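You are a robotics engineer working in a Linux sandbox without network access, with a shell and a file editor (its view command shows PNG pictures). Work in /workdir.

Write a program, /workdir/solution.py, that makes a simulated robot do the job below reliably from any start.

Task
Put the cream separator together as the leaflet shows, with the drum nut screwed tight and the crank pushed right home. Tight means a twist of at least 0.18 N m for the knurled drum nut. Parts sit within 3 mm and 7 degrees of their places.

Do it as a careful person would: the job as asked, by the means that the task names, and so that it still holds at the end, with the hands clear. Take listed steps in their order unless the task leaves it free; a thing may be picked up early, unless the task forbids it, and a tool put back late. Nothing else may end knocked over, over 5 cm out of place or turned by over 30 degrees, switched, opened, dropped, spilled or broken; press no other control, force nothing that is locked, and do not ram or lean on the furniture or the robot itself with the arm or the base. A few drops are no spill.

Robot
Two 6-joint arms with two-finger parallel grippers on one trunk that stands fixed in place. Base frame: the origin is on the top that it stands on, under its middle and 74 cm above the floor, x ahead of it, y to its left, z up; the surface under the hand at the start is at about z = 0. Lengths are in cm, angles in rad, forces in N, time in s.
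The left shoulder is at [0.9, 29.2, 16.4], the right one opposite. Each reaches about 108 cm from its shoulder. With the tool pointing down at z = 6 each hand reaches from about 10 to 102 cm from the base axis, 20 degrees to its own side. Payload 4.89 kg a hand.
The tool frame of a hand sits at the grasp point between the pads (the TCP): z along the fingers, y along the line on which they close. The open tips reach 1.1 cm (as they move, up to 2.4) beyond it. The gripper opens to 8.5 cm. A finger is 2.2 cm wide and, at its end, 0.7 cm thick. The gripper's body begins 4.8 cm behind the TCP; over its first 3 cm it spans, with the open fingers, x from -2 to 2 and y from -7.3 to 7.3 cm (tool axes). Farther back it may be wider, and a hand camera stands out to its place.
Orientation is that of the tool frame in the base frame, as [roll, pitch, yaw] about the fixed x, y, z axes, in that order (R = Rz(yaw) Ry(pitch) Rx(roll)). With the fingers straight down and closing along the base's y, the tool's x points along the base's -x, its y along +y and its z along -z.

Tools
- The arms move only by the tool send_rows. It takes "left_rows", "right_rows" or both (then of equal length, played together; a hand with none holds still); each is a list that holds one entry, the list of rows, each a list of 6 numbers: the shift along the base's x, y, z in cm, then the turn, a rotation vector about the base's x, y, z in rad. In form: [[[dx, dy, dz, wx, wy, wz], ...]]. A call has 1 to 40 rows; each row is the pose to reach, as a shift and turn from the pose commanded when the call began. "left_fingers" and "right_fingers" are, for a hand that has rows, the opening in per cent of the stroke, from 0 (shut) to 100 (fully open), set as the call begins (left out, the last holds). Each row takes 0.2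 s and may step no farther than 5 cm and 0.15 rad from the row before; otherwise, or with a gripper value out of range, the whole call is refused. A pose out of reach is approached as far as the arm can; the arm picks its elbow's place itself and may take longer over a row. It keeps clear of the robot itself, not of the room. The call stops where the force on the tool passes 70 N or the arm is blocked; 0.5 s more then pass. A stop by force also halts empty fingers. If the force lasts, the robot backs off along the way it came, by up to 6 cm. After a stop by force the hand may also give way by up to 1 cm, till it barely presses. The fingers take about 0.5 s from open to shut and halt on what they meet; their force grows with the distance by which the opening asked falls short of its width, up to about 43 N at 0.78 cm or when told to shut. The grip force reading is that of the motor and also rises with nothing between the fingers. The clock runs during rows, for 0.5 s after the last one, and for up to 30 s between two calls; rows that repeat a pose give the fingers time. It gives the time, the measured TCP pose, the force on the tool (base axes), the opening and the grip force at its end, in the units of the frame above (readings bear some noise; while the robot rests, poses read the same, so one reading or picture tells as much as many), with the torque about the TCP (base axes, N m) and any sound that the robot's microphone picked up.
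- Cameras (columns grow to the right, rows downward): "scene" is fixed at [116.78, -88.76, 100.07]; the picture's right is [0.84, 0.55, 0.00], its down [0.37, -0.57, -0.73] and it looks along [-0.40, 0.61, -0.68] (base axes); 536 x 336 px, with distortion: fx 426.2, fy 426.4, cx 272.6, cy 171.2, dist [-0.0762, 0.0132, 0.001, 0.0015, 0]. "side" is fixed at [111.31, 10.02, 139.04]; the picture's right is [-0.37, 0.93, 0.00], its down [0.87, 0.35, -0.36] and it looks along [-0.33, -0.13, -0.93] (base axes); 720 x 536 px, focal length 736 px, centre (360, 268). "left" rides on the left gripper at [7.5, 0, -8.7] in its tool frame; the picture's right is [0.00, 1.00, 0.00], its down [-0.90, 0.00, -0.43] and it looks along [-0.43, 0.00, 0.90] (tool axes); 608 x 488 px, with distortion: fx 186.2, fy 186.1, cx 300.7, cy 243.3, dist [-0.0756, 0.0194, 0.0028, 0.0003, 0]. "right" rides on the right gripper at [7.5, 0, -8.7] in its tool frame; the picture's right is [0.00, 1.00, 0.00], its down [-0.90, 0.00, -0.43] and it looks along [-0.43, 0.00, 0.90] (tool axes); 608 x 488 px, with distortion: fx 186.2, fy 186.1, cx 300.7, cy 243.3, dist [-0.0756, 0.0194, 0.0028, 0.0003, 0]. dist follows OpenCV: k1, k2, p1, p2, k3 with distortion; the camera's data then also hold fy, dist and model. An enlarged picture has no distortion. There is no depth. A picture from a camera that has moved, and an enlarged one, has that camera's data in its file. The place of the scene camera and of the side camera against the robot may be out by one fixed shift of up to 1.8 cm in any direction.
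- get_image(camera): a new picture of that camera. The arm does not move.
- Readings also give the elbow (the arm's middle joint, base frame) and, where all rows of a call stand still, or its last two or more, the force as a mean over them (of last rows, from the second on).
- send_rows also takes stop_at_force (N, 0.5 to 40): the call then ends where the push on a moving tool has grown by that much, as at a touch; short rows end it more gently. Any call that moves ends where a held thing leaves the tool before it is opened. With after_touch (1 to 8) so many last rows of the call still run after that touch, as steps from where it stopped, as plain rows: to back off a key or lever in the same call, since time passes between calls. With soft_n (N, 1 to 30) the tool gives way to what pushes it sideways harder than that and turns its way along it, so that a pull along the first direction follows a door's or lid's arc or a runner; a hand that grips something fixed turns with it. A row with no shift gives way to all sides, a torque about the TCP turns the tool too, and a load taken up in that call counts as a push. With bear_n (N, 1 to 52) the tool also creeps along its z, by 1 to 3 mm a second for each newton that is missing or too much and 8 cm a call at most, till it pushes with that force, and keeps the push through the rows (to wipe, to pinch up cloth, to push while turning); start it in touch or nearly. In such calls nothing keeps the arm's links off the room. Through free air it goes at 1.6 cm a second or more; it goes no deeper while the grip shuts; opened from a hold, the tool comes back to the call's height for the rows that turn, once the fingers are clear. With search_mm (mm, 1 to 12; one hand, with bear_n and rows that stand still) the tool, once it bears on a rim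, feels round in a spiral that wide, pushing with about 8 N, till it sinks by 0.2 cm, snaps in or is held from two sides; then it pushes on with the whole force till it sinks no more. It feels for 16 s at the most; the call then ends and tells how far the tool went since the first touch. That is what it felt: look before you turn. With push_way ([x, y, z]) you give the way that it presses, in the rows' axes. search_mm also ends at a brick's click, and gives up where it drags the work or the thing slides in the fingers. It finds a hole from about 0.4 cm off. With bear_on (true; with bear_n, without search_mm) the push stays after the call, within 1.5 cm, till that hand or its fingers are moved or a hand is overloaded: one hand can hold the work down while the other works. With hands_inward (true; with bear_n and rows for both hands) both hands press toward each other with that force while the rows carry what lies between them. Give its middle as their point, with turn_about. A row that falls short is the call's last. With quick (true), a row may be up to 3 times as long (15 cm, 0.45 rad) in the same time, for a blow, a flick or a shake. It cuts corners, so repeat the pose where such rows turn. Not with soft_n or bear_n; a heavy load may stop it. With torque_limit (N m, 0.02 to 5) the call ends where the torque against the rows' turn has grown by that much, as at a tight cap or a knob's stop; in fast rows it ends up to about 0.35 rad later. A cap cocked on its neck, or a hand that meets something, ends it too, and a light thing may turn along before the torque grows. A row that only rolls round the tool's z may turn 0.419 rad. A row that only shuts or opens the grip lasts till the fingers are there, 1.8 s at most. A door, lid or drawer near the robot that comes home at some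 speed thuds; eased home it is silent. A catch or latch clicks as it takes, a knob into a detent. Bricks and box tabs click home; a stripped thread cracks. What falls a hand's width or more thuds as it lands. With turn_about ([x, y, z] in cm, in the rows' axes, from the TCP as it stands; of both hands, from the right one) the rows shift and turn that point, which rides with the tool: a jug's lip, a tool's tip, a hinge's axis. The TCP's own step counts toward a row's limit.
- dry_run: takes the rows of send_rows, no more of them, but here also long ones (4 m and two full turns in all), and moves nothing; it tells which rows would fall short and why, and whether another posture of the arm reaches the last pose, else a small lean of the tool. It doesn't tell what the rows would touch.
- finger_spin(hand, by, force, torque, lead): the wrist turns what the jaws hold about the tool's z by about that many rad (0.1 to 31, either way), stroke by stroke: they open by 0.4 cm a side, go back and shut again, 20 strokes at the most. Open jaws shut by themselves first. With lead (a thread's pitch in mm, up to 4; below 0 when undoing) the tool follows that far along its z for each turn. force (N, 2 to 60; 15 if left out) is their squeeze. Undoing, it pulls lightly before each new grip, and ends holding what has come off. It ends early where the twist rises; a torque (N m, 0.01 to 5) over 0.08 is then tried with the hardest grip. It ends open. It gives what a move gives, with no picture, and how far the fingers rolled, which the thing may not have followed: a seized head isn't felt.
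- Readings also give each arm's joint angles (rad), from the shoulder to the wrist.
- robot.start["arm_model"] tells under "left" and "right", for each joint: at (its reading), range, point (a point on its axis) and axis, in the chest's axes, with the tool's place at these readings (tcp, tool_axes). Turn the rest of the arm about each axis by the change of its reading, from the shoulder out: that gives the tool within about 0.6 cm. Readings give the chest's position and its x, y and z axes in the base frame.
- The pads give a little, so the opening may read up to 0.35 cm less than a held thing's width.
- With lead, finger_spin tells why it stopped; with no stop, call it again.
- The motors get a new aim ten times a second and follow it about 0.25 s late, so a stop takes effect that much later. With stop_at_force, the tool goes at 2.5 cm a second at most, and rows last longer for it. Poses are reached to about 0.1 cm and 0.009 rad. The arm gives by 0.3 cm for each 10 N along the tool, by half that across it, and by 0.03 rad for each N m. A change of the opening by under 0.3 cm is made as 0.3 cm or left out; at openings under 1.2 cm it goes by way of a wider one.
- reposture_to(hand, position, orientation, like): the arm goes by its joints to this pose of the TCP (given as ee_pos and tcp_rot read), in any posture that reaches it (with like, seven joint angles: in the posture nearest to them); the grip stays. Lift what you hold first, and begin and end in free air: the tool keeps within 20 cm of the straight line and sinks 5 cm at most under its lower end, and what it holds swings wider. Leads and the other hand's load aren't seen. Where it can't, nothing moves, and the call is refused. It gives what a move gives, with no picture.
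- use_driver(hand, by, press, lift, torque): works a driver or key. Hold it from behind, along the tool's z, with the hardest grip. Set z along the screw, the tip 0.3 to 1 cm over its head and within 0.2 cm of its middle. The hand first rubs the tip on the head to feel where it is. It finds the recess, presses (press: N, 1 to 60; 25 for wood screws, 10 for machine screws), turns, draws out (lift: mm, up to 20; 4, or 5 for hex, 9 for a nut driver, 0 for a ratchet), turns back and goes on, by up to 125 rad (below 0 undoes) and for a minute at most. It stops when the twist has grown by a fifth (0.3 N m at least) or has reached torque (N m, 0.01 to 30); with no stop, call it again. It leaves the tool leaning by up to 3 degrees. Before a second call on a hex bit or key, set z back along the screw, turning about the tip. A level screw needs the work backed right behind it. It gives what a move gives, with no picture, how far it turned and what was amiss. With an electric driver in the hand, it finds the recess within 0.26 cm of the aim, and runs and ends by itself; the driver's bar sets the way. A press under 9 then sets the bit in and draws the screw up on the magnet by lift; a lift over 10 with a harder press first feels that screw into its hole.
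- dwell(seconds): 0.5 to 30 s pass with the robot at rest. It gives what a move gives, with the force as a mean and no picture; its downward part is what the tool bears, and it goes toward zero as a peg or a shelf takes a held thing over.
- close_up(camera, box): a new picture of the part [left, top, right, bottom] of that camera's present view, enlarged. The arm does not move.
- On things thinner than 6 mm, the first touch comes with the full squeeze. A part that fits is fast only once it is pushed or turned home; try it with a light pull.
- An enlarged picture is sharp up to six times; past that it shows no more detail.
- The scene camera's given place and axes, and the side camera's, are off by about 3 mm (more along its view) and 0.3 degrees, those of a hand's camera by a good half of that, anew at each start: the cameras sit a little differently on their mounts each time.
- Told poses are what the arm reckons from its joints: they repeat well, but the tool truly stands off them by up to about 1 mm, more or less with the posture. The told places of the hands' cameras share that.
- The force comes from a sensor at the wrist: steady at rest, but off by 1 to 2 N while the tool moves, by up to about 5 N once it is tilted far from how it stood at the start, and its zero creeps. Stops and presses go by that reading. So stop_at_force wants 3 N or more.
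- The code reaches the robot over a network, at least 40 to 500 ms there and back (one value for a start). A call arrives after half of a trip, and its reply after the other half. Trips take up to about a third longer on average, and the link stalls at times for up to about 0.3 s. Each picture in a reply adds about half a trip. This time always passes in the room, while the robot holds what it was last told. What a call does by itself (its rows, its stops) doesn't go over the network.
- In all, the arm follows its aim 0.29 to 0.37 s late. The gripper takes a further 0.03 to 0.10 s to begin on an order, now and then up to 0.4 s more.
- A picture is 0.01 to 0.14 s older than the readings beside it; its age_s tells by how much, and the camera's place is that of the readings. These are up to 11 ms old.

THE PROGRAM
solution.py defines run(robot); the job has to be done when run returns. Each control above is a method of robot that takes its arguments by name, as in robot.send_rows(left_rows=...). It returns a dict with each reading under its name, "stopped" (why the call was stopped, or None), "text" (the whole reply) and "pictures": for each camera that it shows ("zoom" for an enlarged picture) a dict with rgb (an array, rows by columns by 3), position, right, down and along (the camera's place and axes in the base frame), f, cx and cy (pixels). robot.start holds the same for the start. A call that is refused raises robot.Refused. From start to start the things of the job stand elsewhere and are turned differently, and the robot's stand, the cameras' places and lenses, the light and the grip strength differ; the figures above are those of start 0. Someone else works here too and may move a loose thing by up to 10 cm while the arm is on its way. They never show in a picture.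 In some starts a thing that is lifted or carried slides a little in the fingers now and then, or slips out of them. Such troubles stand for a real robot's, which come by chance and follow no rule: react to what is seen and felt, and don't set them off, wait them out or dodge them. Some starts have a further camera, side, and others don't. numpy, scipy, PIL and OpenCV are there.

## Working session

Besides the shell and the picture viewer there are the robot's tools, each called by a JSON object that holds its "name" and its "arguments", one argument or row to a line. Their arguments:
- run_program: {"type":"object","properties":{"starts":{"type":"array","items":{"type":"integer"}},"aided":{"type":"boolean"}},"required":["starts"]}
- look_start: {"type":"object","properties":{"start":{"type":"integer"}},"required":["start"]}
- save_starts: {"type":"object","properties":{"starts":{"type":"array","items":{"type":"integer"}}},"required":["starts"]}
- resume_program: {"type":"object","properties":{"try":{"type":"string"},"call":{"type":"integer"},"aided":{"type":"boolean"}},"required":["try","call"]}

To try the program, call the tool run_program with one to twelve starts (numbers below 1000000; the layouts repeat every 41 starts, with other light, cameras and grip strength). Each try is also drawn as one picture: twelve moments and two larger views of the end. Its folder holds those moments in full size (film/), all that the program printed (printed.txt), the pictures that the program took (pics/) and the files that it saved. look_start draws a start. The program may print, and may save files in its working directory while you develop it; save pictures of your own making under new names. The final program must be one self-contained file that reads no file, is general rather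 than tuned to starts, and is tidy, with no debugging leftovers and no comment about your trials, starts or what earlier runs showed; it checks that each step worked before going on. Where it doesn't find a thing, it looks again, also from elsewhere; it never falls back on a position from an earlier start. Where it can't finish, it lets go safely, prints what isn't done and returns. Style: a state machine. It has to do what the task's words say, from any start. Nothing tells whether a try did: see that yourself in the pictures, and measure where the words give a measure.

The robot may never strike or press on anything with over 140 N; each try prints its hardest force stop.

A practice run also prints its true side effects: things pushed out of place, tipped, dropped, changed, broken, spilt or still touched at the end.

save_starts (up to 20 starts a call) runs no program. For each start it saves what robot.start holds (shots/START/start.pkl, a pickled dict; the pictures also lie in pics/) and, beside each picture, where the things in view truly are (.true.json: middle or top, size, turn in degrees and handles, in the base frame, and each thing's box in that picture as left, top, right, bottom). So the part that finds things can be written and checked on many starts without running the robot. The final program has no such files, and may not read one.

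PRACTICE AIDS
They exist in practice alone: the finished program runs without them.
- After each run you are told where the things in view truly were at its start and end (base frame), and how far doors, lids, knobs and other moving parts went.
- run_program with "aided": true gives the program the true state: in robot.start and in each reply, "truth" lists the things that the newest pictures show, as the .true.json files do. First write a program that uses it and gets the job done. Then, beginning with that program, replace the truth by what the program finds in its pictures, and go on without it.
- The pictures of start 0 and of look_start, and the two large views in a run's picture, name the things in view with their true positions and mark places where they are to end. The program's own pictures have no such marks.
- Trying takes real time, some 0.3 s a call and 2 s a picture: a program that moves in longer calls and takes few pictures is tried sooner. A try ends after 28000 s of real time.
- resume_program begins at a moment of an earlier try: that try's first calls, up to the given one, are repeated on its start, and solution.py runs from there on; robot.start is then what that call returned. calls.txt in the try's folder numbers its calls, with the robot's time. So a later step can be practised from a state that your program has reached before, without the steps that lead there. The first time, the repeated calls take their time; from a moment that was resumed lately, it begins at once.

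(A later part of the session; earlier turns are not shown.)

```bash
cd /workdir/dev; sed -n 600,860p h_job.py
```

```text
        hand.move(hand.pose.turned(turn(Z * max(hand.joints[5] + 1 - hand.arm.high[5], 0))))
        hand.fingers(0.0)
        stopped = hand.play([hand.pose.turned(turn(-Z * 0.02 * (i + 1))) for i in range(40)], torque_limit=TIGHT)
        return "torque" in (stopped or "")

    def tighten(self):
        """Starts the nut on its thread, takes it at its full depth, and spins it down till it is tight.

        A nut that lies the wrong way up slides down its thread and never gets tight.
        """
        hand, start, thing = self.hand, self.hand.pose, self.hand.held
        hand.play([start.turned(turn(-Z * 0.14 * (i + 1))) for i in range(27)], bear_n=5, torque_limit=0.15)
        thing.pose = hand.load
        high = max(thing.pose.p[2] - self.machine.pose(self.step.seat.p)[2], 0)
        above = hand.pose(Z * tip_reach(hand.opening))[2] - thing.pose.p[2] - 0.25
        if above > 0.1:
            hand.fingers(self.plan.grip.open)
            hand.move(hand.pose.shifted(-Z * above), step=0.5)
        for _ in range(int(high * 10 / THREAD * FULL / 14 + 1.8)):
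            reply = self.link.call("finger_spin", hand=hand.side, by=14, force=25, torque=TIGHT + 0.08, lead=THREAD)
            self.tight = "torque asked" in reply["text"] or self.resists()
            if self.tight:
                break
        self.let_go(3)
        if self.tight:
            return State.CHECK
        self.tries += 5
        if high > 0.25:
            return self.retry("it doesn't get tight", State.INSPECT)
        thing.pose = thing.pose.turned(turn(X * np.pi), thing.middle)
        self.loose.append(thing)
        return self.retry("it lies the wrong way up")

    def release(self):
        """Lets go of the part. The fingers rise over the machine's top, or come out from under the crank's hub."""
        hand, out = self.hand, self.plan.grip.way_out(self.hand.pose)
        if self.step.part is crank:
            self.let_go(4, 2 * unit(out * [1, 1, 0]) * (out[2] < 0.72))
            return State.PUSH_HOME
        top = max(self.machine.top, Thing(self.step.part, hand.load).top)
        self.let_go(max(5, (top + 1 - hand.pose(Z * tip_reach(0.0))[2]) * (out[2] > 0.9)))
        return State.CHECK

    def push_home(self):
        """Pushes the crank onto its shaft with the shut fingers, and takes them off upward, so that it doesn't follow."""
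        way, seat, back = self.way, self.machine.pose @ self.step.seat, self.step.mouth + 0.6
        plans = filter(None, [plan_push(self.space(hand), seat(X * 2.4), way, back) for hand in self.hands])
        plan = min(plans, key=lambda plan: plan.cost + 1.5 * (plan.hand is not self.hand), default=None)
        if plan:
            self.loose.append(Thing(crank, seat.shifted(way * self.step.drop)))
            self.use(plan.hand)
            arrived = self.travel(plan.tool.shifted(way * back), 0.0, plan.joints)
            self.loose.pop()
            if arrived:
                hand = self.hand
                hand.creep(plan.tool.shifted(-way * 0.4), way, (0.8, 1.6))
                hand.bear(-way, 10, rows=15)
                hand.move(hand.pose.shifted(way * 0.45), step=0.4)
                above = hand.pose.shifted(way * 0.2 + Z * 2.9)
                if hand.move(above, step=0.4, stop_at_force=5.0):
                    hand.fingers(1.5)
                hand.move(above, above.shifted(way * 2.3), step=1.0)
        return State.CHECK

    def sits(self, views):
        """Whether the pictures show the part in its place, rather than short of it, or what it would hide there."""
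        step, machine = self.step, copy.copy(self.machine)
        if step.seat.p[2] > SHAFT_TOP:
            machine.pose = fit_shape(machine.shape, machine.pose, views, (0.08, 0.08, 0.05, 0, 0, 0),
                                     [(step.part.shape, machine.pose @ step.seat)]).pose
        free = np.r_[0.08 + 0.15 * step.way, 0.03, 0.03, 0.05 * bool(step.part.period)]
        seat, others = machine.pose @ step.seat, [(machine.shape, machine.pose)]
        fits = [fit_shape(step.part.shape, seat.shifted(self.way * out), views, free, others, frame=machine.pose.R)
                for out in (0, 0.5, 1.0)]
        fit = max(fits, key=lambda fit: fit.support + 0.02 * (fit is fits[0]))
        bare, covered = (fit_shape(machine.shape, machine.pose, views, np.zeros(6), others, (0.06,))
                         for others in ([], [(step.part.shape, fit.pose)]))
        pipe = fit_pipe(step.part, fit.pose, views, others) if step.part.pipe else fit
        hidden = (bare.support * bare.count - covered.support * covered.count) / max(bare.count - covered.count, 30)
        return (fit.support > max(SEEN * 0.8, hidden) and np.linalg.norm(fit.pose.p - seat.p) < 0.28 and pipe.support > SEEN * 0.6
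                and np.linalg.norm(rotvec_of(pipe.pose.R @ seat.R.T)) < 0.1 and (self.tight or step.part is not nut))

    def next_step(self):
        self.tell("in place")
        self.machine.shape = self.machine.shape.joined(self.step.part.shape, self.step.seat)
        self.todo.pop(0)
        self.tries, self.misses, self.shunned, self.dragged, self.stand_sought = 0, 0, [], [], False
        return State.CHOOSE if self.todo else State.REVIEW

    def reopen(self, part):
        """Makes the step of a part that was put on the present one again."""
        self.todo.insert(0, next(step for step in STEPS if step.part is part))
        self.machine.shape = STAND
        for step in STEPS:
            if step not in self.todo:
                self.machine.shape = self.machine.shape.joined(step.part.shape, step.seat)

    def check(self):
        """Looks whether the part that was just let go sits in its place."""
        shape, seat = self.step.part.shape, self.machine.pose @ self.step.seat
        views = [self.hand.look(seat(self.step.part.outline), 2.5 if self.step.part is crank else 1.2)]
        found = self.follow_machine(views, (shape, seat))
        return self.next_step() if found and self.sits(views + self.onlook(seat.p, (shape, seat))) else State.INSPECT

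    def inspect(self):
        """Looks from several sides whether the part is on the machine, in its place or on its way there."""
        step, machine = self.step, self.machine
        seat = machine.pose @ step.seat
        outline = np.vstack([seat.shifted(self.way * out)(step.part.outline) for out in (0, step.travel)])
        views = self.look_round(outline, max(machine.top, outline[:, 2].max()) + 5)
        if not self.follow_machine(views, (step.part.shape, seat)):
            return State.FIND_STAND
        seat = machine.pose @ step.seat
        views += self.onlook(seat.p, (step.part.shape, seat))
        if self.sits(views):
            return self.next_step()
        things = [settle(Thing(step.part, seat.shifted(self.way * out)), views, self.known, WIDE[1:])
                  for out in np.arange(0.3, step.travel, 0.6)]
        thing = max(things, key=lambda thing: thing.support * ((thing.pose.p - seat.p) @ self.way > -0.2))
        if thing.support > SEEN * 1.3 and (thing.pose.p - seat.p) @ self.way > -0.2:
            self.loose.append(thing)
            return self.retry("it doesn't sit in its place")
        self.spot = seat.p
        return self.retry("it isn't in its place", State.HUNT if step.part in self.missing() else State.CHOOSE)

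    def hunt(self):
        """Looks round the spot where the part was last known to be, for it and for what it may have knocked aside."""
        part, area = self.step.part, self.spot[:2] + 13 * AROUND
        under = np.vstack([thing.points for thing in self.known if thing.part is not leaflet])
        top = under[np.linalg.norm(under[:, :2] - self.spot[:2], axis=1) < 13, 2].max(initial=0)
        corners = np.array([(x, y, z) for x in area[:, 0] for y in area[:, 1] for z in (0, 0.5 * top)])
        sights = [[view] for view in self.look_round(corners, max(top + 12, 26))]
        before = self.missing()
        self.recheck(sights)
        for other in [part] + [other for other in set(self.missing()) if self.missing().count(other) > before.count(other)]:
            self.gather(other, sights, area)
        return State.CHOOSE

    def search(self):
        """Looks over the whole bench for the part, each time from other places."""
        shift = ((0, 0), (-7, -6), (6, 5), (7, -7), (-6, 6))[self.searches % 5]
        self.searches += 1
        for hand in sorted(self.hands, key=lambda hand: hand is not self.hand):
            self.use(hand)
            sights = self.overlook(shift)
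            self.recheck(sights)
            if self.gather(self.step.part, sights, AREAS[hand.side]):
                return State.CHOOSE
        self.tries += 4
        return self.retry("not found", State.INSPECT)

    def find_stand(self):
        """Looks for the machine round its old place, where it doesn't show."""
        machine, area = self.machine, self.machine.pose.p[:2] + 12 * AROUND
        corners = np.array([(x, y, 0) for x in area[:, 0] for y in area[:, 1]])
        views = self.look_round(corners, machine.top + 16)
        tops = [TopView([view], machine.top / 2, area + 12 * AROUND) for view in views]
        axes = [turn(Z * yaw) @ machine.pose.R for yaw in np.arange(-0.7, 0.71, 0.07)]
        poses = scan(Part("machine", machine.shape, period=FULL), tops, area, axes, (0.0,)) if views else []
        fits = [fit_shape(machine.shape, pose, views, (0.4, 0.4, 0.02, 0, 0, 0.05), blurs=WIDE) for pose in [machine.pose, *poses]]
        machine.pose = max([Fit(machine.pose, SEEN * 0.5), *fits], key=lambda fit: fit.support).pose
        self.stand_sought = True
        return State.INSPECT if not self.hand.held else State.CARRY if self.holds() else self.lost()

    def follow_leaflet(self):
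        """Looks where the leaflet stands now."""
        for thing, found in zip([thing for thing in self.fixtures if thing.part is leaflet], self.find_leaflet()):
            if np.linalg.norm(found.middle - thing.middle) < 8:
                thing.pose = found.pose
        self.brushed = False
        return State.CHOOSE

    def step_back(self):
        """Takes the chamber off again, where the float lies in it so that no finger fits beside it."""
        self.loose.remove(self.target)
        self.reopen(chamber)
        self.pours += 1
        self.target = Thing(chamber, self.machine.pose @ self.step.seat)
        self.loose.append(self.target)
        self.plan = self.best_grasp(self.target, 2, [TO_POUR])
        if self.plan is None:
            return State.CHOOSE
        self.use(self.plan.hand)
        return State.GRIP

    def pour(self):
        """Rolls the held chamber over, low over a free spot, and back again."""
        hand, space = self.hand, self.space()
        plan = plan_pour(space, hand.hold, free_spots(space, Thing(chamber, hand.load), self.bench))
        if plan and self.travel(plan.tool, joints=plan.joints):
            rolls = [plan.tool @ Pose(R=turn(Z * angle)) for angle in np.linspace(0, -np.copysign(2.8, plan.joints[5]), 13)]
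            hand.move(rolls[1:])
            self.link.call("dwell", seconds=1.0)
            hand.move([pose.shifted(Z * 4) for pose in rolls[::-1]])
        return State.CARRY if self.holds() else self.lost()

    def review(self):
        """Looks from three sides whether the parts that still show have kept their places, and sees to those on the outside."""
        views = self.look_round(self.machine.points, self.machine.top + 6)
        self.follow_machine(views)
        views += self.onlook(self.machine.pose(Z * 14))
        self.shifted, self.reviews = [], self.reviews + 1
        placed = {step.part: (step.part.shape, self.machine.pose @ step.seat) for step in STEPS}
        placed[stand] = STAND, self.machine.pose
        for part in (steel_spout, cream_spout, tank, stopper, crank):
            (shape, seat), others = placed[part], [placed[other] for other in placed if other is not part]
            free = (0.05, 0.05, 0.05, 0.01, 0.01, 0.05 * bool(part.period))
            fit = fit_shape(part.pipe or shape, seat, views, free, others + [(part.core, seat)] * bool(part.pipe))
            shift, turned = np.linalg.norm(fit.pose.p - seat.p), np.linalg.norm(rotvec_of(fit.pose.R @ seat.R.T))
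            if fit.count > (25 if part.pipe else 60) and (fit.support < SEEN * 0.5 or shift > 0.3 or turned > 0.11):
                self.shifted.append(part)
        if self.reviews < 4 and self.shifted and self.shifted[-1] in (stopper, crank):
            self.reopen(self.shifted.pop())
            return State.INSPECT
        return State.FINISH

    def finish(self):
        """Lets go of what is held, takes the hands away and tells what isn't done."""
        hand = self.hand
        if hand.held:
            lowest = hand.load(hand.held.shape.hull)[:, 2].min()
            hand.creep(hand.pose.shifted(-Z * lowest), Z, force=3.0)
            self.let_go(6)
        self.travel(self.parking(hand))
        left = [part.name for part in self.shifted + [step.part for step in self.todo]]
        print("Not in place: " + ", ".join(left) if left else "The separator is put together.")
        return State.END


def run(robot):
    Job(robot).run()
```

View /tmp/q.png

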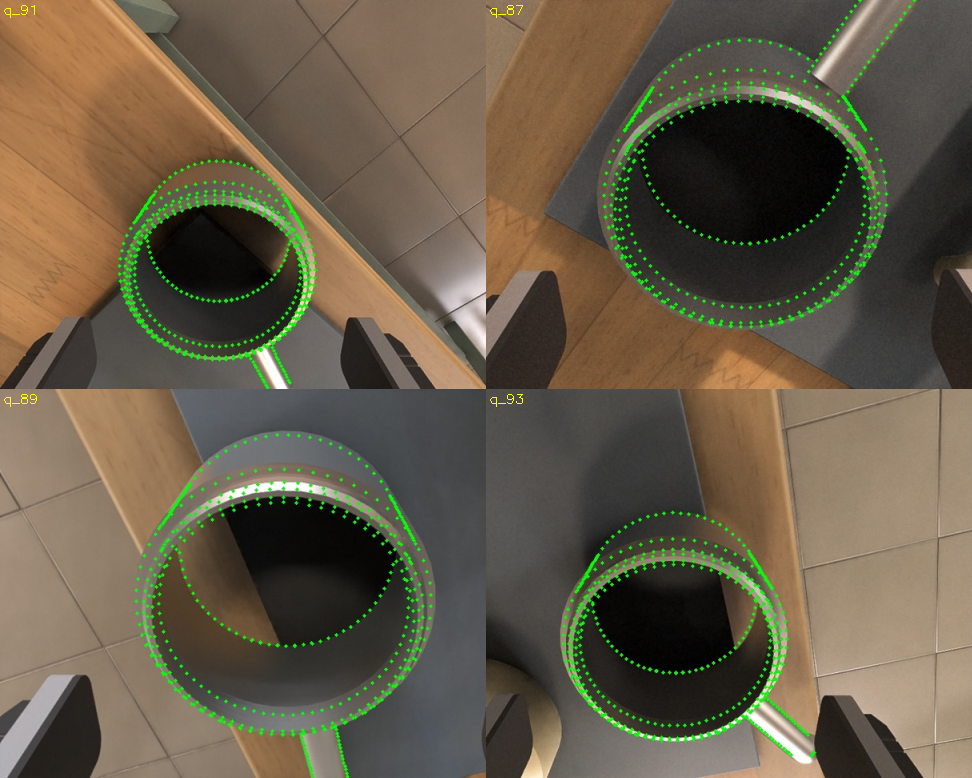

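```bash
cd /workdir/dev; grep -n "class Link" -A32 e_hand.py; grep -n "clock" *.py | grep -v "^_all\|^t_\|^e[0-9]" | head; cat mk.sh
```

```text
162:class Link:
163-    """The connection to the robot; keeps the newest readings."""
164-
165-    def __init__(self, robot):
166-        self.robot, self.last = robot, robot.start
167-
168-    def call(self, control, **arguments):
169-        reply = getattr(self.robot, control)(**arguments)
170-        self.last = reply if "left_ee_pos" in reply else {**self.last, **reply}
171-        return reply
b_table.py:124:    drop. It is then pressed with press, and the wrist must be free to turn clockwise by sweep.
h_job.py:159:        print(f"{self.link.last['clock']:.0f} s, {self.step.part.name}: {news}")
lib0.py:24:        print(tag,'t',r['clock'],h,r[h+'_ee_pos'],r[h+'_tcp_rot'],'F',r.get(h+'_mean force',r[h+'_contact_force']),'T',r[h+'_torque'],'w',r[h+'_gripper_width'],r[h+'_finger_force'],'cmd',np.round(s.cmd[h][0],2),'STOP' if r['stopped'] else '')
lib0.py:25:        std=('clock','left_','right_','chest')
x_lib.py:10:    print(tag,'t',r['clock'],r2(h.pose.p),'F',r2(h.force),'T',r2(h.reading('torque')),'w',h.opening,r[h.side+'_finger_force'])
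x_lib.py:12:        if not l.startswith(('clock','left_','right_','chest')) and 'joints allow' not in l and 'changed by as much as was asked' not in l: print('     >',l[:400])
z_dev.py:33:    notes=[l[:230] for l in r['text'].split('\n') if not l.startswith(('clock','left_','right_','chest','stops so far','Nothing in')) and 'joints allow' not in l and 'changed by as much as was asked' not in l and l.strip()]
z_dev.py:42:        print('%s %s %s t=%.0f c%d'%(name.upper(),self.step.part.name if self.todo else '',self.hand.side,self.link.last['clock'],DEV.get('calls',0)),flush=True)
#!/bin/bash
# ./mk.sh [extra dev files]; no extras = the final program
cd /workdir/dev; cat a_geom.py b_parts.py b_table.py c_vis.py f_find.py d_arm.py e_hand.py g_plan.py h_job.py "$@" > /workdir/solution.py
python3 -m pyflakes /workdir/solution.py 2>/dev/null | head; python3 -c "import ast;ast.parse(open('/workdir/solution.py').read())"
```

```bash
cd /workdir/dev; ./mk.sh; cp /workdir/solution.py /workdir/sol_047.py; wc -l /workdir/solution.py; df -h /workdir | tail -1; free -m | head -2
```

```text
2543 /workdir/solution.py
/dev/vda        252G  9.3G   72G  12% /
               total        used        free      shared  buff/cache   available
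Mem:            3984         436        3158          13         667        3548
```

{"name": "run_program", "arguments": {
  "starts": [40,84,86,88,90,92,94,95,96,97]
}}

```text
start 40: the program ran to its end; ended at 1655 s after 572 calls; force stops 0; side effects: none; picture: runs/047_start40/film.png
truly, at the start (base frame, cm): separator stand middle [55.7, -0.1, 5.2], turned -106.0 degrees; drum bottom middle [33.0, -45.2, 4.9], turned -14.0 degrees; drum seal middle [44.4, -35.2, 1.9], turned 90.0 degrees; milk distributor middle [44.4, -26.8, 3.1], turned 90.0 degrees; cone disc middle [69.6, -43.6, 2.5], turned 90.0 degrees; cone disc middle [74.8, -35.3, 1.4], turned -71.0 degrees; cone disc middle [69.6, -26.8, 2.5], turned 90.0 degrees; cone disc middle [71.6, -10.8, 0.8], turned -83.0 degrees; cone disc middle [61.2, -43.6, 2.5], turned 90.0 degrees; cone disc middle [66.1, -34.2, 1.6], turned -92.0 degrees; cone disc middle [57.4, -26.1, 1.6], turned 96.0 degrees; brass cone middle [71.2, 4.8, 1.1], turned 127.0 degrees; drum hood middle [44.4, -18.4, 4.0], turned 90.0 degrees; milk float middle [52.4, -41.8, 1.8], turned 100.0 degrees; milk stopper middle [52.5, -32.8, 1.4], turned -19.0 degrees; separator crank middle [52.9, -18.5, 1.8], turned 90.0 degrees
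truly, at the end (base frame, cm): separator stand middle [55.7, -0.1, 5.2], turned -106.0 degrees; drum bottom middle [56.4, 2.1, 10.7], turned -18.0 degrees; drum seal middle [56.5, 2.1, 7.8], turned 109.0 degrees; milk distributor middle [56.4, 2.1, 10.3], turned 118.0 degrees; cone disc middle [56.3, 2.1, 11.3], turned 136.0 degrees; cone disc middle [56.4, 2.1, 11.8], turned -47.0 degrees; cone disc middle [56.4, 2.1, 9.9], turned 106.0 degrees; cone disc middle [56.4, 2.1, 8.9], turned -78.0 degrees; cone disc middle [56.3, 2.1, 10.9], turned 135.0 degrees; cone disc middle [56.4, 2.1, 10.4], turned -67.0 degrees; cone disc middle [56.4, 2.1, 9.4], turned 119.0 degrees; brass cone middle [56.4, 2.0, 12.6], turned 130.0 degrees; drum hood middle [56.4, 2.1, 11.1], turned 67.0 degrees; milk float middle [56.4, 2.1, 18.1], turned 151.0 degrees; milk stopper middle [56.5, 2.0, 23.5], turned 74.0 degrees; separator crank middle [53.0, -9.5, 4.9], turned -106.0 degrees
162 s, drum bottom: in place
242 s, seal: in place
279 s, distributor: in place
320 s, cone disc: in place
361 s, cone disc: in place
394 s, cone disc: it has left the fingers
407 s, cone disc: it isn't in its place
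492 s, cone disc: in place
533 s, cone disc: in place
569 s, cone disc: in place
604 s, cone disc: in place
650 s, cone disc: in place
669 s, brass cone: it has left the fingers
754 s, brass cone: in place
794 s, hood: in place
1018 s, drum nut: in place
1029 s, steel spout: it isn't where it was
1152 s, steel spout: in place
1204 s, cream spout: in place
1249 s, float chamber: in place
1290 s, float: in place
1337 s, tank: in place
1357 s, stopper: there is no room to take it
1459 s, stopper: in place
1525 s, crank: put down to be taken anew
1563 s, crank: put down to be taken anew
1630 s, crank: in place
The separator is put together.

start 84: the program ran to its end; ended at 1853 s after 629 calls; force stops 0; side effects: none; picture: runs/047_start84/film.png
truly, at the start (base frame, cm): separator stand middle [59.7, 10.9, 5.2], turned 10.0 degrees; drum bottom middle [44.4, -28.6, 5.7], turned 90.0 degrees; drum seal middle [44.4, -20.2, 1.9], turned 90.0 degrees; milk distributor middle [44.4, -11.8, 3.1], turned 90.0 degrees; cone disc middle [69.6, -28.6, 2.5], turned 90.0 degrees; cone disc middle [69.6, -20.2, 2.5], turned 90.0 degrees; cone disc middle [69.6, -11.8, 2.5], turned 90.0 degrees; cone disc middle [61.2, -3.5, 2.5], turned 105.0 degrees; cone disc middle [61.2, -28.6, 2.5], turned 90.0 degrees; cone disc middle [61.2, -20.2, 2.5], turned 90.0 degrees; cone disc middle [61.2, -11.8, 2.5], turned 90.0 degrees; brass cone middle [69.1, 23.5, 1.1], turned 30.0 degrees; drum hood middle [44.4, -3.4, 4.0], turned 90.0 degrees; milk float middle [53.7, -19.7, 1.8], turned 147.0 degrees; milk stopper middle [54.6, -13.2, 1.4], turned -53.0 degrees; separator crank middle [52.9, -3.5, 1.8], turned 90.0 degrees
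truly, at the end (base frame, cm): separator stand middle [59.7, 10.9, 5.2], turned 10.0 degrees; drum bottom middle [57.4, 10.5, 10.7], turned 97.0 degrees; drum seal middle [57.4, 10.4, 7.8], turned 48.0 degrees; milk distributor middle [57.4, 10.5, 10.3], turned 99.0 degrees; cone disc middle [57.4, 10.5, 11.8], turned 120.0 degrees; cone disc middle [57.4, 10.5, 10.9], turned 119.0 degrees; cone disc middle [57.5, 10.5, 9.4], turned 99.0 degrees; cone disc middle [57.4, 10.6, 9.9], turned 117.0 degrees; cone disc middle [57.4, 10.5, 11.3], turned 121.0 degrees; cone disc middle [57.4, 10.5, 10.4], turned 116.0 degrees; cone disc middle [57.5, 10.5, 8.9], turned 99.0 degrees; brass cone middle [57.4, 10.5, 12.6], turned 14.0 degrees; drum hood middle [57.4, 10.4, 11.1], turned 99.0 degrees; milk float middle [57.5, 10.4, 18.1], turned 179.0 degrees; milk stopper middle [57.4, 10.4, 23.5], turned -171.0 degrees; separator crank middle [69.2, 12.6, 4.9], turned 10.0 degrees
153 s, drum bottom: in place
263 s, seal: in place
304 s, distributor: in place
344 s, cone disc: in place
386 s, cone disc: in place
430 s, cone disc: in place
467 s, cone disc: it has left the fingers
482 s, cone disc: it doesn't sit in its place
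519 s, cone disc: the fingers missed it
565 s, cone disc: in place
604 s, cone disc: in place
639 s, cone disc: in place
674 s, cone disc: in place
713 s, brass cone: in place
752 s, hood: in place
982 s, drum nut: in place
1040 s, steel spout: in place
1094 s, cream spout: in place
1136 s, float chamber: in place
1176 s, float: in place
1225 s, tank: in place
1275 s, stopper: put down to be taken anew
1328 s, stopper: in place
1376 s, crank: put down to be taken anew
1406 s, crank: the fingers missed it
1420 s, crank: it isn't where it was
1504 s, crank: the fingers missed it
1528 s, crank: it has left the fingers
1614 s, crank: it has left the fingers
1742 s, crank: put down to be taken anew
1820 s, crank: in place
The separator is put together.

start 86: the program ran to its end; ended at 1631 s after 544 calls; force stops 0; side effects: none; picture: runs/047_start86/film.png
truly, at the start (base frame, cm): separator stand middle [53.7, 3.1, 5.2], turned 27.0 degrees; drum bottom middle [34.2, -40.8, 4.9], turned 111.0 degrees; drum seal middle [44.4, -35.2, 1.9], turned 90.0 degrees; milk distributor middle [37.0, -32.4, 2.3], turned 161.0 degrees; cone disc middle [73.9, -45.1, 1.6], turned 94.0 degrees; cone disc middle [69.6, -35.2, 2.5], turned 90.0 degrees; cone disc middle [69.6, -26.8, 2.5], turned 90.0 degrees; cone disc middle [71.8, 2.9, 0.8], turned -32.0 degrees; cone disc middle [62.7, -48.7, 1.4], turned -100.0 degrees; cone disc middle [61.2, -35.2, 2.5], turned 90.0 degrees; cone disc middle [61.2, -26.8, 2.5], turned 90.0 degrees; brass cone middle [63.0, -14.7, 1.9], turned -154.0 degrees; drum hood middle [44.4, -18.4, 4.0], turned 90.0 degrees; milk float middle [51.7, -34.2, 1.8], turned 172.0 degrees; milk stopper middle [72.8, -17.0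, 1.4], turned 179.0 degrees; separator crank middle [52.9, -18.5, 1.8], turned 90.0 degrees
truly, at the end (base frame, cm): separator stand middle [53.6, 3.1, 5.2], turned 27.0 degrees; drum bottom middle [51.6, 2.0, 10.7], turned 115.0 degrees; drum seal middle [51.6, 1.9, 7.8], turned 164.0 degrees; milk distributor middle [51.6, 1.9, 10.3], turned -174.0 degrees; cone disc middle [51.6, 1.9, 9.4], turned 143.0 degrees; cone disc middle [51.6, 1.9, 11.3], turned 114.0 degrees; cone disc middle [51.6, 1.9, 10.4], turned 115.0 degrees; cone disc middle [51.6, 2.0, 8.9], turned -28.0 degrees; cone disc middle [51.6, 1.9, 11.8], turned -51.0 degrees; cone disc middle [51.6, 1.9, 10.9], turned 137.0 degrees; cone disc middle [51.6, 1.9, 9.9], turned 115.0 degrees; brass cone middle [51.6, 2.0, 12.6], turned -129.0 degrees; drum hood middle [51.6, 2.0, 11.1], turned 97.0 degrees; milk float middle [51.7, 1.9, 18.1], turned -161.0 degrees; milk stopper middle [51.6, 2.0, 23.5], turned -154.0 degrees; separator crank middle [62.3, 7.6, 4.9], turned 27.0 degrees
155 s, drum bottom: in place
233 s, seal: in place
277 s, distributor: in place
321 s, cone disc: in place
380 s, cone disc: in place
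419 s, cone disc: in place
462 s, cone disc: in place
499 s, cone disc: in place
535 s, cone disc: in place
582 s, cone disc: in place
616 s, brass cone: in place
652 s, hood: in place
873 s, drum nut: in place
932 s, steel spout: in place
986 s, cream spout: in place
1035 s, float chamber: in place
1078 s, float: in place
1124 s, tank: in place
1208 s, stopper: it isn't in its place
1350 s, stopper: put down to be taken anew
1400 s, stopper: in place
1467 s, crank: put down to be taken anew
1527 s, crank: put down to be taken anew
1606 s, crank: in place
The separator is put together.

start 88: the program ran to its end; ended at 1813 s after 637 calls; force stops 0; side effects: none; picture: runs/047_start88/film.png
truly, at the start (base frame, cm): separator stand middle [60.5, 2.7, 5.2], turned 96.0 degrees; drum bottom middle [44.4, -43.6, 5.7], turned 90.0 degrees; drum seal middle [44.4, -35.2, 1.9], turned 90.0 degrees; milk distributor middle [37.1, -29.7, 2.3], turned -17.0 degrees; cone disc middle [69.6, -43.6, 2.5], turned 90.0 degrees; cone disc middle [69.6, -35.2, 2.5], turned 90.0 degrees; cone disc middle [69.6, -26.8, 2.5], turned 90.0 degrees; cone disc middle [69.2, -12.8, 1.4], turned 89.0 degrees; cone disc middle [61.3, -47.5, 1.6], turned -40.0 degrees; cone disc middle [61.2, -35.2, 2.5], turned 90.0 degrees; cone disc middle [61.2, -26.8, 2.5], turned 90.0 degrees; brass cone middle [61.2, -18.4, 2.8], turned 90.0 degrees; drum hood middle [44.1, -2.4, 3.2], turned -70.0 degrees; milk float middle [53.2, -39.0, 1.8], turned 143.0 degrees; milk stopper middle [55.2, -29.3, 1.4], turned -26.0 degrees; separator crank middle [52.9, -18.5, 1.8], turned 90.0 degrees
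truly, at the end (base frame, cm): separator stand middle [60.9, 2.8, 5.2], turned 93.0 degrees; drum bottom middle [61.1, 0.5, 10.7], turned 93.0 degrees; drum seal middle [61.1, 0.4, 7.8], turned 91.0 degrees; milk distributor middle [61.1, 0.5, 10.3], turned 9.0 degrees; cone disc middle [61.1, 0.5, 11.3], turned 137.0 degrees; cone disc middle [61.1, 0.5, 10.9], turned 115.0 degrees; cone disc middle [61.1, 0.6, 9.9], turned 115.0 degrees; cone disc middle [61.1, 0.6, 8.9], turned 88.0 degrees; cone disc middle [61.1, 0.4, 11.8], turned -16.0 degrees; cone disc middle [61.1, 0.6, 10.4], turned -6.0 degrees; cone disc middle [61.1, 0.6, 9.4], turned 117.0 degrees; brass cone middle [61.0, 0.4, 12.6], turned 92.0 degrees; drum hood middle [61.1, 0.4, 11.1], turned -89.0 degrees; milk float middle [61.1, 0.9, 18.1], turned -172.0 degrees; milk stopper middle [60.9, 0.7, 23.5], turned 87.0 degrees; separator crank middle [60.4, 12.5, 4.9], turned 94.0 degrees
153 s, drum bottom: in place
258 s, seal: in place
291 s, distributor: in place
338 s, cone disc: in place
378 s, cone disc: in place
419 s, cone disc: in place
455 s, cone disc: it has left the fingers
534 s, cone disc: in place
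570 s, cone disc: in place
607 s, cone disc: in place
640 s, cone disc: it has left the fingers
722 s, cone disc: in place
755 s, brass cone: in place
796 s, hood: in place
822 s, drum nut: it has left the fingers
890 s, drum nut: put down to be taken anew
1004 s, drum nut: it lies the wrong way up
1064 s, drum nut: put down to be taken anew
1338 s, drum nut: in place
1390 s, steel spout: in place
1420 s, cream spout: it has left the fingers
1519 s, cream spout: in place
1556 s, float chamber: in place
1598 s, float: in place
1652 s, tank: in place
1710 s, stopper: in place
1789 s, crank: in place
The separator is put together.

start 90: the program ran to its end; ended at 1462 s after 475 calls; force stops 0; side effects: none; picture: runs/047_start90/film.png
truly, at the start (base frame, cm): separator stand middle [57.3, 11.4, 5.2], turned -93.0 degrees; drum bottom middle [27.6, -29.9, 4.9], turned 74.0 degrees; drum seal middle [40.6, -29.8, 1.9], turned 93.0 degrees; milk distributor middle [40.2, -21.4, 3.1], turned 93.0 degrees; cone disc middle [66.2, -36.8, 2.5], turned 93.0 degrees; cone disc middle [65.8, -28.5, 2.5], turned 93.0 degrees; cone disc middle [65.3, -20.1, 2.5], turned 93.0 degrees; cone disc middle [64.9, -11.7, 2.5], turned 93.0 degrees; cone disc middle [54.0, -36.2, 1.6], turned 4.0 degrees; cone disc middle [57.4, -28.9, 2.5], turned 93.0 degrees; cone disc middle [57.0, -20.5, 2.5], turned 93.0 degrees; brass cone middle [56.3, -8.2, 1.9], turned -164.0 degrees; drum hood middle [41.3, 6.9, 3.2], turned 52.0 degrees; milk float middle [50.1, -27.5, 1.8], turned 66.0 degrees; milk stopper middle [48.6, -20.9, 4.6], turned 93.0 degrees; separator crank middle [48.2, -12.7, 1.8], turned 93.0 degrees
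truly, at the end (base frame, cm): separator stand middle [57.3, 11.5, 5.2], turned -93.0 degrees; drum bottom middle [57.4, 13.8, 10.7], turned 84.0 degrees; drum seal middle [57.4, 13.8, 7.8], turned 128.0 degrees; milk distributor middle [57.4, 13.8, 10.3], turned 132.0 degrees; cone disc middle [57.5, 13.8, 11.8], turned 131.0 degrees; cone disc middle [57.5, 13.8, 9.4], turned 133.0 degrees; cone disc middle [57.5, 13.8, 10.4], turned 111.0 degrees; cone disc middle [57.5, 13.8, 9.9], turned 111.0 degrees; cone disc middle [57.5, 13.8, 11.3], turned 42.0 degrees; cone disc middle [57.5, 13.8, 10.9], turned 132.0 degrees; cone disc middle [57.5, 13.8, 8.9], turned 113.0 degrees; brass cone middle [57.4, 13.8, 12.6], turned -151.0 degrees; drum hood middle [57.5, 13.8, 11.1], turned 46.0 degrees; milk float middle [57.4, 13.7, 18.1], turned 107.0 degrees; milk stopper middle [57.6, 13.7, 23.5], turned 86.0 degrees; separator crank middle [56.8, 1.7, 4.9], turned -93.0 degrees
176 s, drum bottom: in place
295 s, seal: in place
335 s, distributor: in place
397 s, cone disc: in place
454 s, cone disc: in place
501 s, cone disc: in place
549 s, cone disc: in place
593 s, cone disc: in place
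638 s, cone disc: in place
679 s, cone disc: in place
723 s, brass cone: in place
766 s, hood: in place
993 s, drum nut: in place
1057 s, steel spout: in place
1118 s, cream spout: in place
1164 s, float chamber: in place
1208 s, float: in place
1262 s, tank: in place
1312 s, stopper: in place
1364 s, crank: put down to be taken anew
1436 s, crank: in place
The separator is put together.

start 92: the program ran to its end; ended at 1689 s after 550 calls; force stops 0; side effects: none; picture: runs/047_start92/film.png
truly, at the start (base frame, cm): separator stand middle [54.9, -4.1, 5.2], turned -135.0 degrees; drum bottom middle [33.5, -36.4, 4.9], turned -66.0 degrees; drum seal middle [44.4, -40.2, 1.9], turned 90.0 degrees; milk distributor middle [46.4, -31.2, 3.1], turned 162.0 degrees; cone disc middle [74.6, -51.8, 1.3], turned 110.0 degrees; cone disc middle [69.6, -40.2, 2.5], turned 90.0 degrees; cone disc middle [69.6, -31.8, 2.5], turned 90.0 degrees; cone disc middle [69.6, -23.4, 2.5], turned 90.0 degrees; cone disc middle [60.0, -54.1, 1.4], turned -151.0 degrees; cone disc middle [61.2, -40.2, 2.5], turned 90.0 degrees; cone disc middle [61.2, -31.8, 2.5], turned 90.0 degrees; brass cone middle [71.1, 5.2, 1.1], turned 43.0 degrees; drum hood middle [44.4, -23.4, 4.0], turned 90.0 degrees; milk float middle [52.8, -40.2, 1.8], turned 90.0 degrees; milk stopper middle [54.4, -34.7, 1.4], turned 142.0 degrees; separator crank middle [52.9, -23.5, 1.8], turned 90.0 degrees
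truly, at the end (base frame, cm): separator stand middle [54.9, -4.1, 5.2], turned -135.0 degrees; drum bottom middle [56.5, -2.5, 10.7], turned -48.0 degrees; drum seal middle [56.6, -2.5, 7.8], turned 77.0 degrees; milk distributor middle [56.6, -2.5, 10.3], turned -177.0 degrees; cone disc middle [56.5, -2.4, 11.8], turned 154.0 degrees; cone disc middle [56.5, -2.5, 10.9], turned 133.0 degrees; cone disc middle [56.6, -2.4, 9.9], turned 111.0 degrees; cone disc middle [56.6, -2.4, 8.9], turned 110.0 degrees; cone disc middle [56.6, -2.4, 11.3], turned -86.0 degrees; cone disc middle [56.6, -2.4, 10.4], turned 134.0 degrees; cone disc middle [56.6, -2.4, 9.4], turned 110.0 degrees; brass cone middle [56.5, -2.5, 12.6], turned 40.0 degrees; drum hood middle [56.6, -2.5, 11.1], turned 110.0 degrees; milk float middle [56.4, -2.4, 18.1], turned 135.0 degrees; milk stopper middle [56.5, -2.5, 23.5], turned 45.0 degrees; separator crank middle [48.0, -11.0, 4.9], turned -135.0 degrees
130 s, drum bottom: it isn't where it was
242 s, drum bottom: in place
332 s, seal: in place
373 s, distributor: in place
420 s, cone disc: in place
466 s, cone disc: in place
512 s, cone disc: in place
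556 s, cone disc: in place
596 s, cone disc: in place
646 s, cone disc: in place
692 s, cone disc: in place
727 s, brass cone: in place
771 s, hood: in place
991 s, drum nut: in place
1052 s, steel spout: in place
1104 s, cream spout: in place
1152 s, float chamber: in place
1201 s, float: in place
1242 s, tank: it has left the fingers
1336 s, tank: in place
1386 s, stopper: put down to be taken anew
1404 s, stopper: there is no room to take it
1524 s, stopper: it doesn't go on
1551 s, stopper: it doesn't go on
1575 s, stopper: in place
1661 s, crank: in place
The separator is put together.

start 94: the program ran to its end; ended at 1471 s after 537 calls; force stops 0; side effects: none; picture: runs/047_start94/film.png
truly, at the start (base frame, cm): separator stand middle [44.9, 9.5, 5.2], turned 88.0 degrees; drum bottom middle [30.6, -35.8, 5.7], turned -42.0 degrees; drum seal middle [34.4, -25.2, 1.9], turned 90.0 degrees; milk distributor middle [34.4, -16.8, 3.1], turned 90.0 degrees; cone disc middle [64.8, -35.6, 1.4], turned 125.0 degrees; cone disc middle [59.6, -25.2, 2.5], turned 90.0 degrees; cone disc middle [59.6, -16.8, 2.5], turned 90.0 degrees; cone disc middle [57.9, 19.8, 0.8], turned -62.0 degrees; cone disc middle [51.2, -33.6, 2.5], turned 90.0 degrees; cone disc middle [51.2, -25.2, 2.5], turned 90.0 degrees; cone disc middle [51.2, -16.8, 2.5], turned 90.0 degrees; brass cone middle [55.8, 10.1, 1.1], turned -177.0 degrees; drum hood middle [34.4, -8.4, 4.0], turned 90.0 degrees; milk float middle [43.6, -31.0, 1.8], turned 160.0 degrees; milk stopper middle [41.3, -19.9, 1.4], turned 73.0 degrees; separator crank middle [42.9, -8.5, 1.8], turned 90.0 degrees
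truly, at the end (base frame, cm): separator stand middle [44.9, 9.5, 5.2], turned 88.0 degrees; drum bottom middle [44.8, 7.2, 10.7], turned -5.0 degrees; drum seal middle [44.9, 7.2, 7.8], turned 59.0 degrees; milk distributor middle [44.8, 7.2, 10.3], turned 107.0 degrees; cone disc middle [44.8, 7.2, 11.3], turned 165.0 degrees; cone disc middle [44.9, 7.2, 10.4], turned 129.0 degrees; cone disc middle [44.9, 7.2, 9.4], turned 108.0 degrees; cone disc middle [44.8, 7.2, 11.8], turned -67.0 degrees; cone disc middle [44.8, 7.2, 10.9], turned 131.0 degrees; cone disc middle [44.9, 7.2, 9.9], turned 130.0 degrees; cone disc middle [44.9, 7.2, 8.9], turned 107.0 degrees; brass cone middle [44.8, 7.2, 12.6], turned 179.0 degrees; drum hood middle [44.9, 7.2, 11.1], turned 89.0 degrees; milk float middle [44.9, 7.2, 18.1], turned -178.0 degrees; milk stopper middle [44.9, 7.2, 23.5], turned 89.0 degrees; separator crank middle [45.2, 19.3, 4.9], turned 88.0 degrees
141 s, drum bottom: in place
246 s, seal: in place
279 s, distributor: in place
321 s, cone disc: in place
365 s, cone disc: in place
408 s, cone disc: in place
448 s, cone disc: in place
482 s, cone disc: in place
526 s, cone disc: in place
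559 s, cone disc: in place
589 s, brass cone: in place
625 s, hood: in place
857 s, drum nut: in place
907 s, steel spout: in place
954 s, cream spout: in place
999 s, float chamber: in place
1036 s, float: in place
1084 s, tank: in place
1139 s, stopper: in place
1208 s, crank: put down to be taken anew
1269 s, crank: put down to be taken anew
1298 s, crank: the fingers missed it
1312 s, crank: no way to take it
1373 s, crank: put down to be taken anew
1448 s, crank: in place
The separator is put together.

start 95: the program ran to its end; ended at 1697 s after 623 calls; force stops 1, the hardest at 70 N; side effects: none; picture: runs/047_start95/film.png
truly, at the start (base frame, cm): separator stand middle [44.0, 12.1, 5.2], turned 90.0 degrees; drum bottom middle [22.6, -22.3, 4.9], turned 135.0 degrees; drum seal middle [34.4, -25.2, 1.9], turned 90.0 degrees; milk distributor middle [34.4, -16.8, 3.1], turned 90.0 degrees; cone disc middle [63.9, -33.6, 1.6], turned -144.0 degrees; cone disc middle [59.6, -25.2, 2.5], turned 90.0 degrees; cone disc middle [59.6, -16.8, 2.5], turned 90.0 degrees; cone disc middle [61.6, -2.5, 1.3], turned -173.0 degrees; cone disc middle [51.2, -33.6, 2.5], turned 90.0 degrees; cone disc middle [51.2, -25.2, 2.5], turned 90.0 degrees; cone disc middle [51.2, -16.8, 2.5], turned 90.0 degrees; brass cone middle [55.9, 7.1, 1.1], turned 17.0 degrees; drum hood middle [34.4, -8.4, 4.0], turned 90.0 degrees; milk float middle [42.8, -25.2, 1.8], turned 90.0 degrees; milk stopper middle [42.8, -16.8, 4.6], turned 90.0 degrees; separator crank middle [42.9, -8.5, 1.8], turned 90.0 degrees
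truly, at the end (base frame, cm): separator stand middle [44.0, 12.1, 5.2], turned 90.0 degrees; drum bottom middle [43.9, 9.8, 10.7], turned 88.0 degrees; drum seal middle [43.9, 9.7, 7.8], turned 34.0 degrees; milk distributor middle [43.9, 9.8, 10.3], turned 112.0 degrees; cone disc middle [43.9, 9.8, 11.3], turned -101.0 degrees; cone disc middle [43.9, 9.8, 9.9], turned 135.0 degrees; cone disc middle [43.9, 9.8, 9.4], turned 109.0 degrees; cone disc middle [43.9, 9.7, 10.4], turned -150.0 degrees; cone disc middle [43.9, 9.7, 10.9], turned 133.0 degrees; cone disc middle [43.9, 9.8, 11.8], turned -46.0 degrees; cone disc middle [43.9, 9.8, 8.9], turned 111.0 degrees; brass cone middle [43.9, 9.8, 12.6], turned 15.0 degrees; drum hood middle [43.9, 9.7, 11.1], turned 112.0 degrees; milk float middle [44.0, 9.9, 18.1], turned 112.0 degrees; milk stopper middle [43.9, 9.8, 23.5], turned -89.0 degrees; separator crank middle [44.0, 21.8, 4.9], turned 90.0 degrees
146 s, drum bottom: in place
286 s, seal: in place
318 s, distributor: in place
357 s, cone disc: in place
396 s, cone disc: in place
423 s, cone disc: it has left the fingers
436 s, cone disc: it isn't in its place
521 s, cone disc: in place
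553 s, cone disc: it has left the fingers
624 s, cone disc: it has left the fingers
698 s, cone disc: it has left the fingers
712 s, cone disc: in place
749 s, cone disc: in place
789 s, cone disc: in place
828 s, cone disc: put down to be taken anew
907 s, cone disc: in place
938 s, brass cone: in place
973 s, hood: in place
1182 s, drum nut: in place
1240 s, steel spout: in place
1289 s, cream spout: in place
1338 s, float chamber: in place
1373 s, float: in place
1414 s, tank: in place
1471 s, stopper: in place
1543 s, crank: put down to be taken anew
1603 s, crank: put down to be taken anew
1674 s, crank: in place
The separator is put together.

start 96: the program ran to its end; ended at 1425 s after 497 calls; force stops 0; side effects: none; picture: runs/047_start96/film.png
truly, at the start (base frame, cm): separator stand middle [55.2, 14.1, 5.2], turned 94.0 degrees; drum bottom middle [42.5, -28.4, 5.7], turned -99.0 degrees; drum seal middle [44.4, -20.2, 1.9], turned 90.0 degrees; milk distributor middle [46.9, -11.4, 3.1], turned 150.0 degrees; cone disc middle [69.6, -28.6, 2.5], turned 90.0 degrees; cone disc middle [69.6, -20.2, 2.5], turned 90.0 degrees; cone disc middle [69.6, -11.8, 2.5], turned 90.0 degrees; cone disc middle [67.2, 7.3, 0.8], turned 115.0 degrees; cone disc middle [58.3, -31.5, 1.6], turned 42.0 degrees; cone disc middle [61.2, -20.2, 2.5], turned 90.0 degrees; cone disc middle [61.2, -11.8, 2.5], turned 90.0 degrees; brass cone middle [69.0, 15.6, 1.1], turned -32.0 degrees; drum hood middle [44.4, -3.4, 4.0], turned 90.0 degrees; milk float middle [51.8, -19.3, 1.8], turned 53.0 degrees; milk stopper middle [52.8, -11.8, 4.6], turned 90.0 degrees; separator crank middle [52.9, -3.5, 1.8], turned 90.0 degrees
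truly, at the end (base frame, cm): separator stand middle [54.8, 14.1, 5.2], turned 97.0 degrees; drum bottom middle [55.1, 11.8, 10.7], turned -87.0 degrees; drum seal middle [55.1, 11.9, 7.8], turned 105.0 degrees; milk distributor middle [55.1, 11.8, 10.3], turned 154.0 degrees; cone disc middle [55.1, 11.8, 11.3], turned 117.0 degrees; cone disc middle [55.1, 11.8, 10.9], turned 117.0 degrees; cone disc middle [55.2, 11.7, 9.9], turned 117.0 degrees; cone disc middle [55.2, 11.8, 8.9], turned 119.0 degrees; cone disc middle [55.1, 11.8, 11.8], turned 91.0 degrees; cone disc middle [55.2, 11.8, 10.4], turned 117.0 degrees; cone disc middle [55.2, 11.7, 9.4], turned 116.0 degrees; brass cone middle [55.1, 11.8, 12.6], turned -30.0 degrees; drum hood middle [55.2, 11.8, 11.1], turned 99.0 degrees; milk float middle [55.1, 11.9, 18.1], turned 82.0 degrees; milk stopper middle [55.0, 11.8, 23.5], turned 97.0 degrees; separator crank middle [53.6, 23.8, 4.9], turned 96.0 degrees
154 s, drum bottom: in place
267 s, seal: in place
305 s, distributor: in place
344 s, cone disc: in place
388 s, cone disc: in place
430 s, cone disc: in place
472 s, cone disc: in place
508 s, cone disc: in place
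545 s, cone disc: in place
588 s, cone disc: in place
620 s, brass cone: in place
660 s, hood: in place
883 s, drum nut: in place
935 s, steel spout: in place
981 s, cream spout: in place
1023 s, float chamber: in place
1060 s, float: in place
1109 s, tank: in place
1150 s, stopper: in place
1227 s, crank: put down to be taken anew
1290 s, crank: put down to be taken anew
1400 s, crank: in place
The separator is put together.

start 97: the program ran to its end; ended at 1320 s after 483 calls; force stops 0; side effects: none; picture: runs/047_start97/film.png
truly, at the start (base frame, cm): separator stand middle [53.5, 4.0, 5.2], turned -53.0 degrees; drum bottom middle [31.8, -45.7, 4.9], turned 47.0 degrees; drum seal middle [44.4, -35.2, 1.9], turned 90.0 degrees; milk distributor middle [44.4, -26.8, 3.1], turned 90.0 degrees; cone disc middle [73.9, -46.8, 1.3], turned 68.0 degrees; cone disc middle [71.6, -38.4, 1.6], turned 165.0 degrees; cone disc middle [69.6, -26.8, 2.5], turned 90.0 degrees; cone disc middle [69.4, -12.9, 1.4], turned -137.0 degrees; cone disc middle [65.5, -46.2, 1.6], turned 169.0 degrees; cone disc middle [61.2, -35.2, 2.5], turned 90.0 degrees; cone disc middle [61.2, -26.8, 2.5], turned 90.0 degrees; brass cone middle [70.7, 11.7, 1.1], turned 35.0 degrees; drum hood middle [44.4, -16.9, 4.0], turned -98.0 degrees; milk float middle [54.3, -34.0, 1.8], turned 54.0 degrees; milk stopper middle [50.8, -25.6, 1.4], turned -25.0 degrees; separator crank middle [52.9, -18.5, 1.8], turned 90.0 degrees
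truly, at the end (base frame, cm): separator stand middle [53.5, 4.0, 5.2], turned -52.0 degrees; drum bottom middle [52.1, 5.8, 10.7], turned 125.0 degrees; drum seal middle [52.1, 5.7, 7.8], turned 86.0 degrees; milk distributor middle [52.1, 5.8, 10.3], turned 125.0 degrees; cone disc middle [52.1, 5.8, 11.8], turned 125.0 degrees; cone disc middle [52.0, 5.7, 10.9], turned -158.0 degrees; cone disc middle [52.0, 5.7, 9.4], turned 125.0 degrees; cone disc middle [52.0, 5.7, 10.4], turned -124.0 degrees; cone disc middle [52.1, 5.7, 11.3], turned -134.0 degrees; cone disc middle [52.1, 5.7, 9.9], turned 125.0 degrees; cone disc middle [52.1, 5.8, 8.9], turned 125.0 degrees; brass cone middle [52.1, 5.9, 12.6], turned 21.0 degrees; drum hood middle [52.0, 5.8, 11.1], turned -81.0 degrees; milk float middle [52.1, 5.8, 18.1], turned 92.0 degrees; milk stopper middle [52.2, 5.8, 23.5], turned 126.0 degrees; separator crank middle [59.4, -3.7, 4.9], turned -52.0 degrees
141 s, drum bottom: in place
215 s, seal: in place
252 s, distributor: in place
293 s, cone disc: in place
336 s, cone disc: in place
376 s, cone disc: in place
418 s, cone disc: in place
461 s, cone disc: in place
498 s, cone disc: in place
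542 s, cone disc: in place
577 s, brass cone: in place
613 s, hood: in place
827 s, drum nut: in place
897 s, steel spout: in place
949 s, cream spout: in place
984 s, float chamber: in place
1024 s, float: in place
1068 s, tank: in place
1127 s, stopper: in place
1194 s, crank: put down to be taken anew
1232 s, crank: put down to be taken anew
1297 s, crank: in place
The separator is put together.
```

```bash
cd /workdir/dev; cat t_pipe2.py | head -24; ls /workdir/runs/047_start88 /workdir/runs/047_start88/film; ls /workdir/runs/047_start88/pics | tail -8
```

```text
from t_pipe import *
def views_of(e,opening=8.5):
    err=[np.array(eval(m[1])) for l in e['lines'] for m in [re.match(r' +onlook 1 (\[.*?\])',l)] if m]
    vs=[]; blinds=[]
    for p in e['pics']:
        v=view(p,opening)
        if v.scene:
            if not err: continue
            v.camera=v.camera.shifted(-err[0]); v.blinds=blinds
        else: blinds=v.blinds
        vs.append(v)
    return vs
def machine_upto(part):
    s=STAND
    for st in STEPS:
        if st.part is part: return s,st
        s=s.joined(st.part.shape,st.seat)
def one(a):
    run,part=a[0],(steel_spout,cream_spout)[a[1]]
    try: ev=events(run)
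    except Exception as x: return None
    out=[]
    for e in ev:
        if e['state'] in('CHECK','INSPECT') and e['part']==part.name and e['pics'] and len(out)<2:
/workdir/runs/047_start88:
calls.txt
film
film.png
pics
printed.txt
solution.py

/workdir/runs/047_start88/film:
00_0s.png
01_38s.png
02_124s.png
03_179s.png
04_254s.png
05_363s.png
06_570s.png
07_790s.png
08_1042s.png
09_1290s.png
10_1594s.png
11_1813s.png
690_zoom.json
690_zoom.png
692_zoom.json
692_zoom.png
694_zoom.json
694_zoom.png
695_zoom.json
695_zoom.png
```

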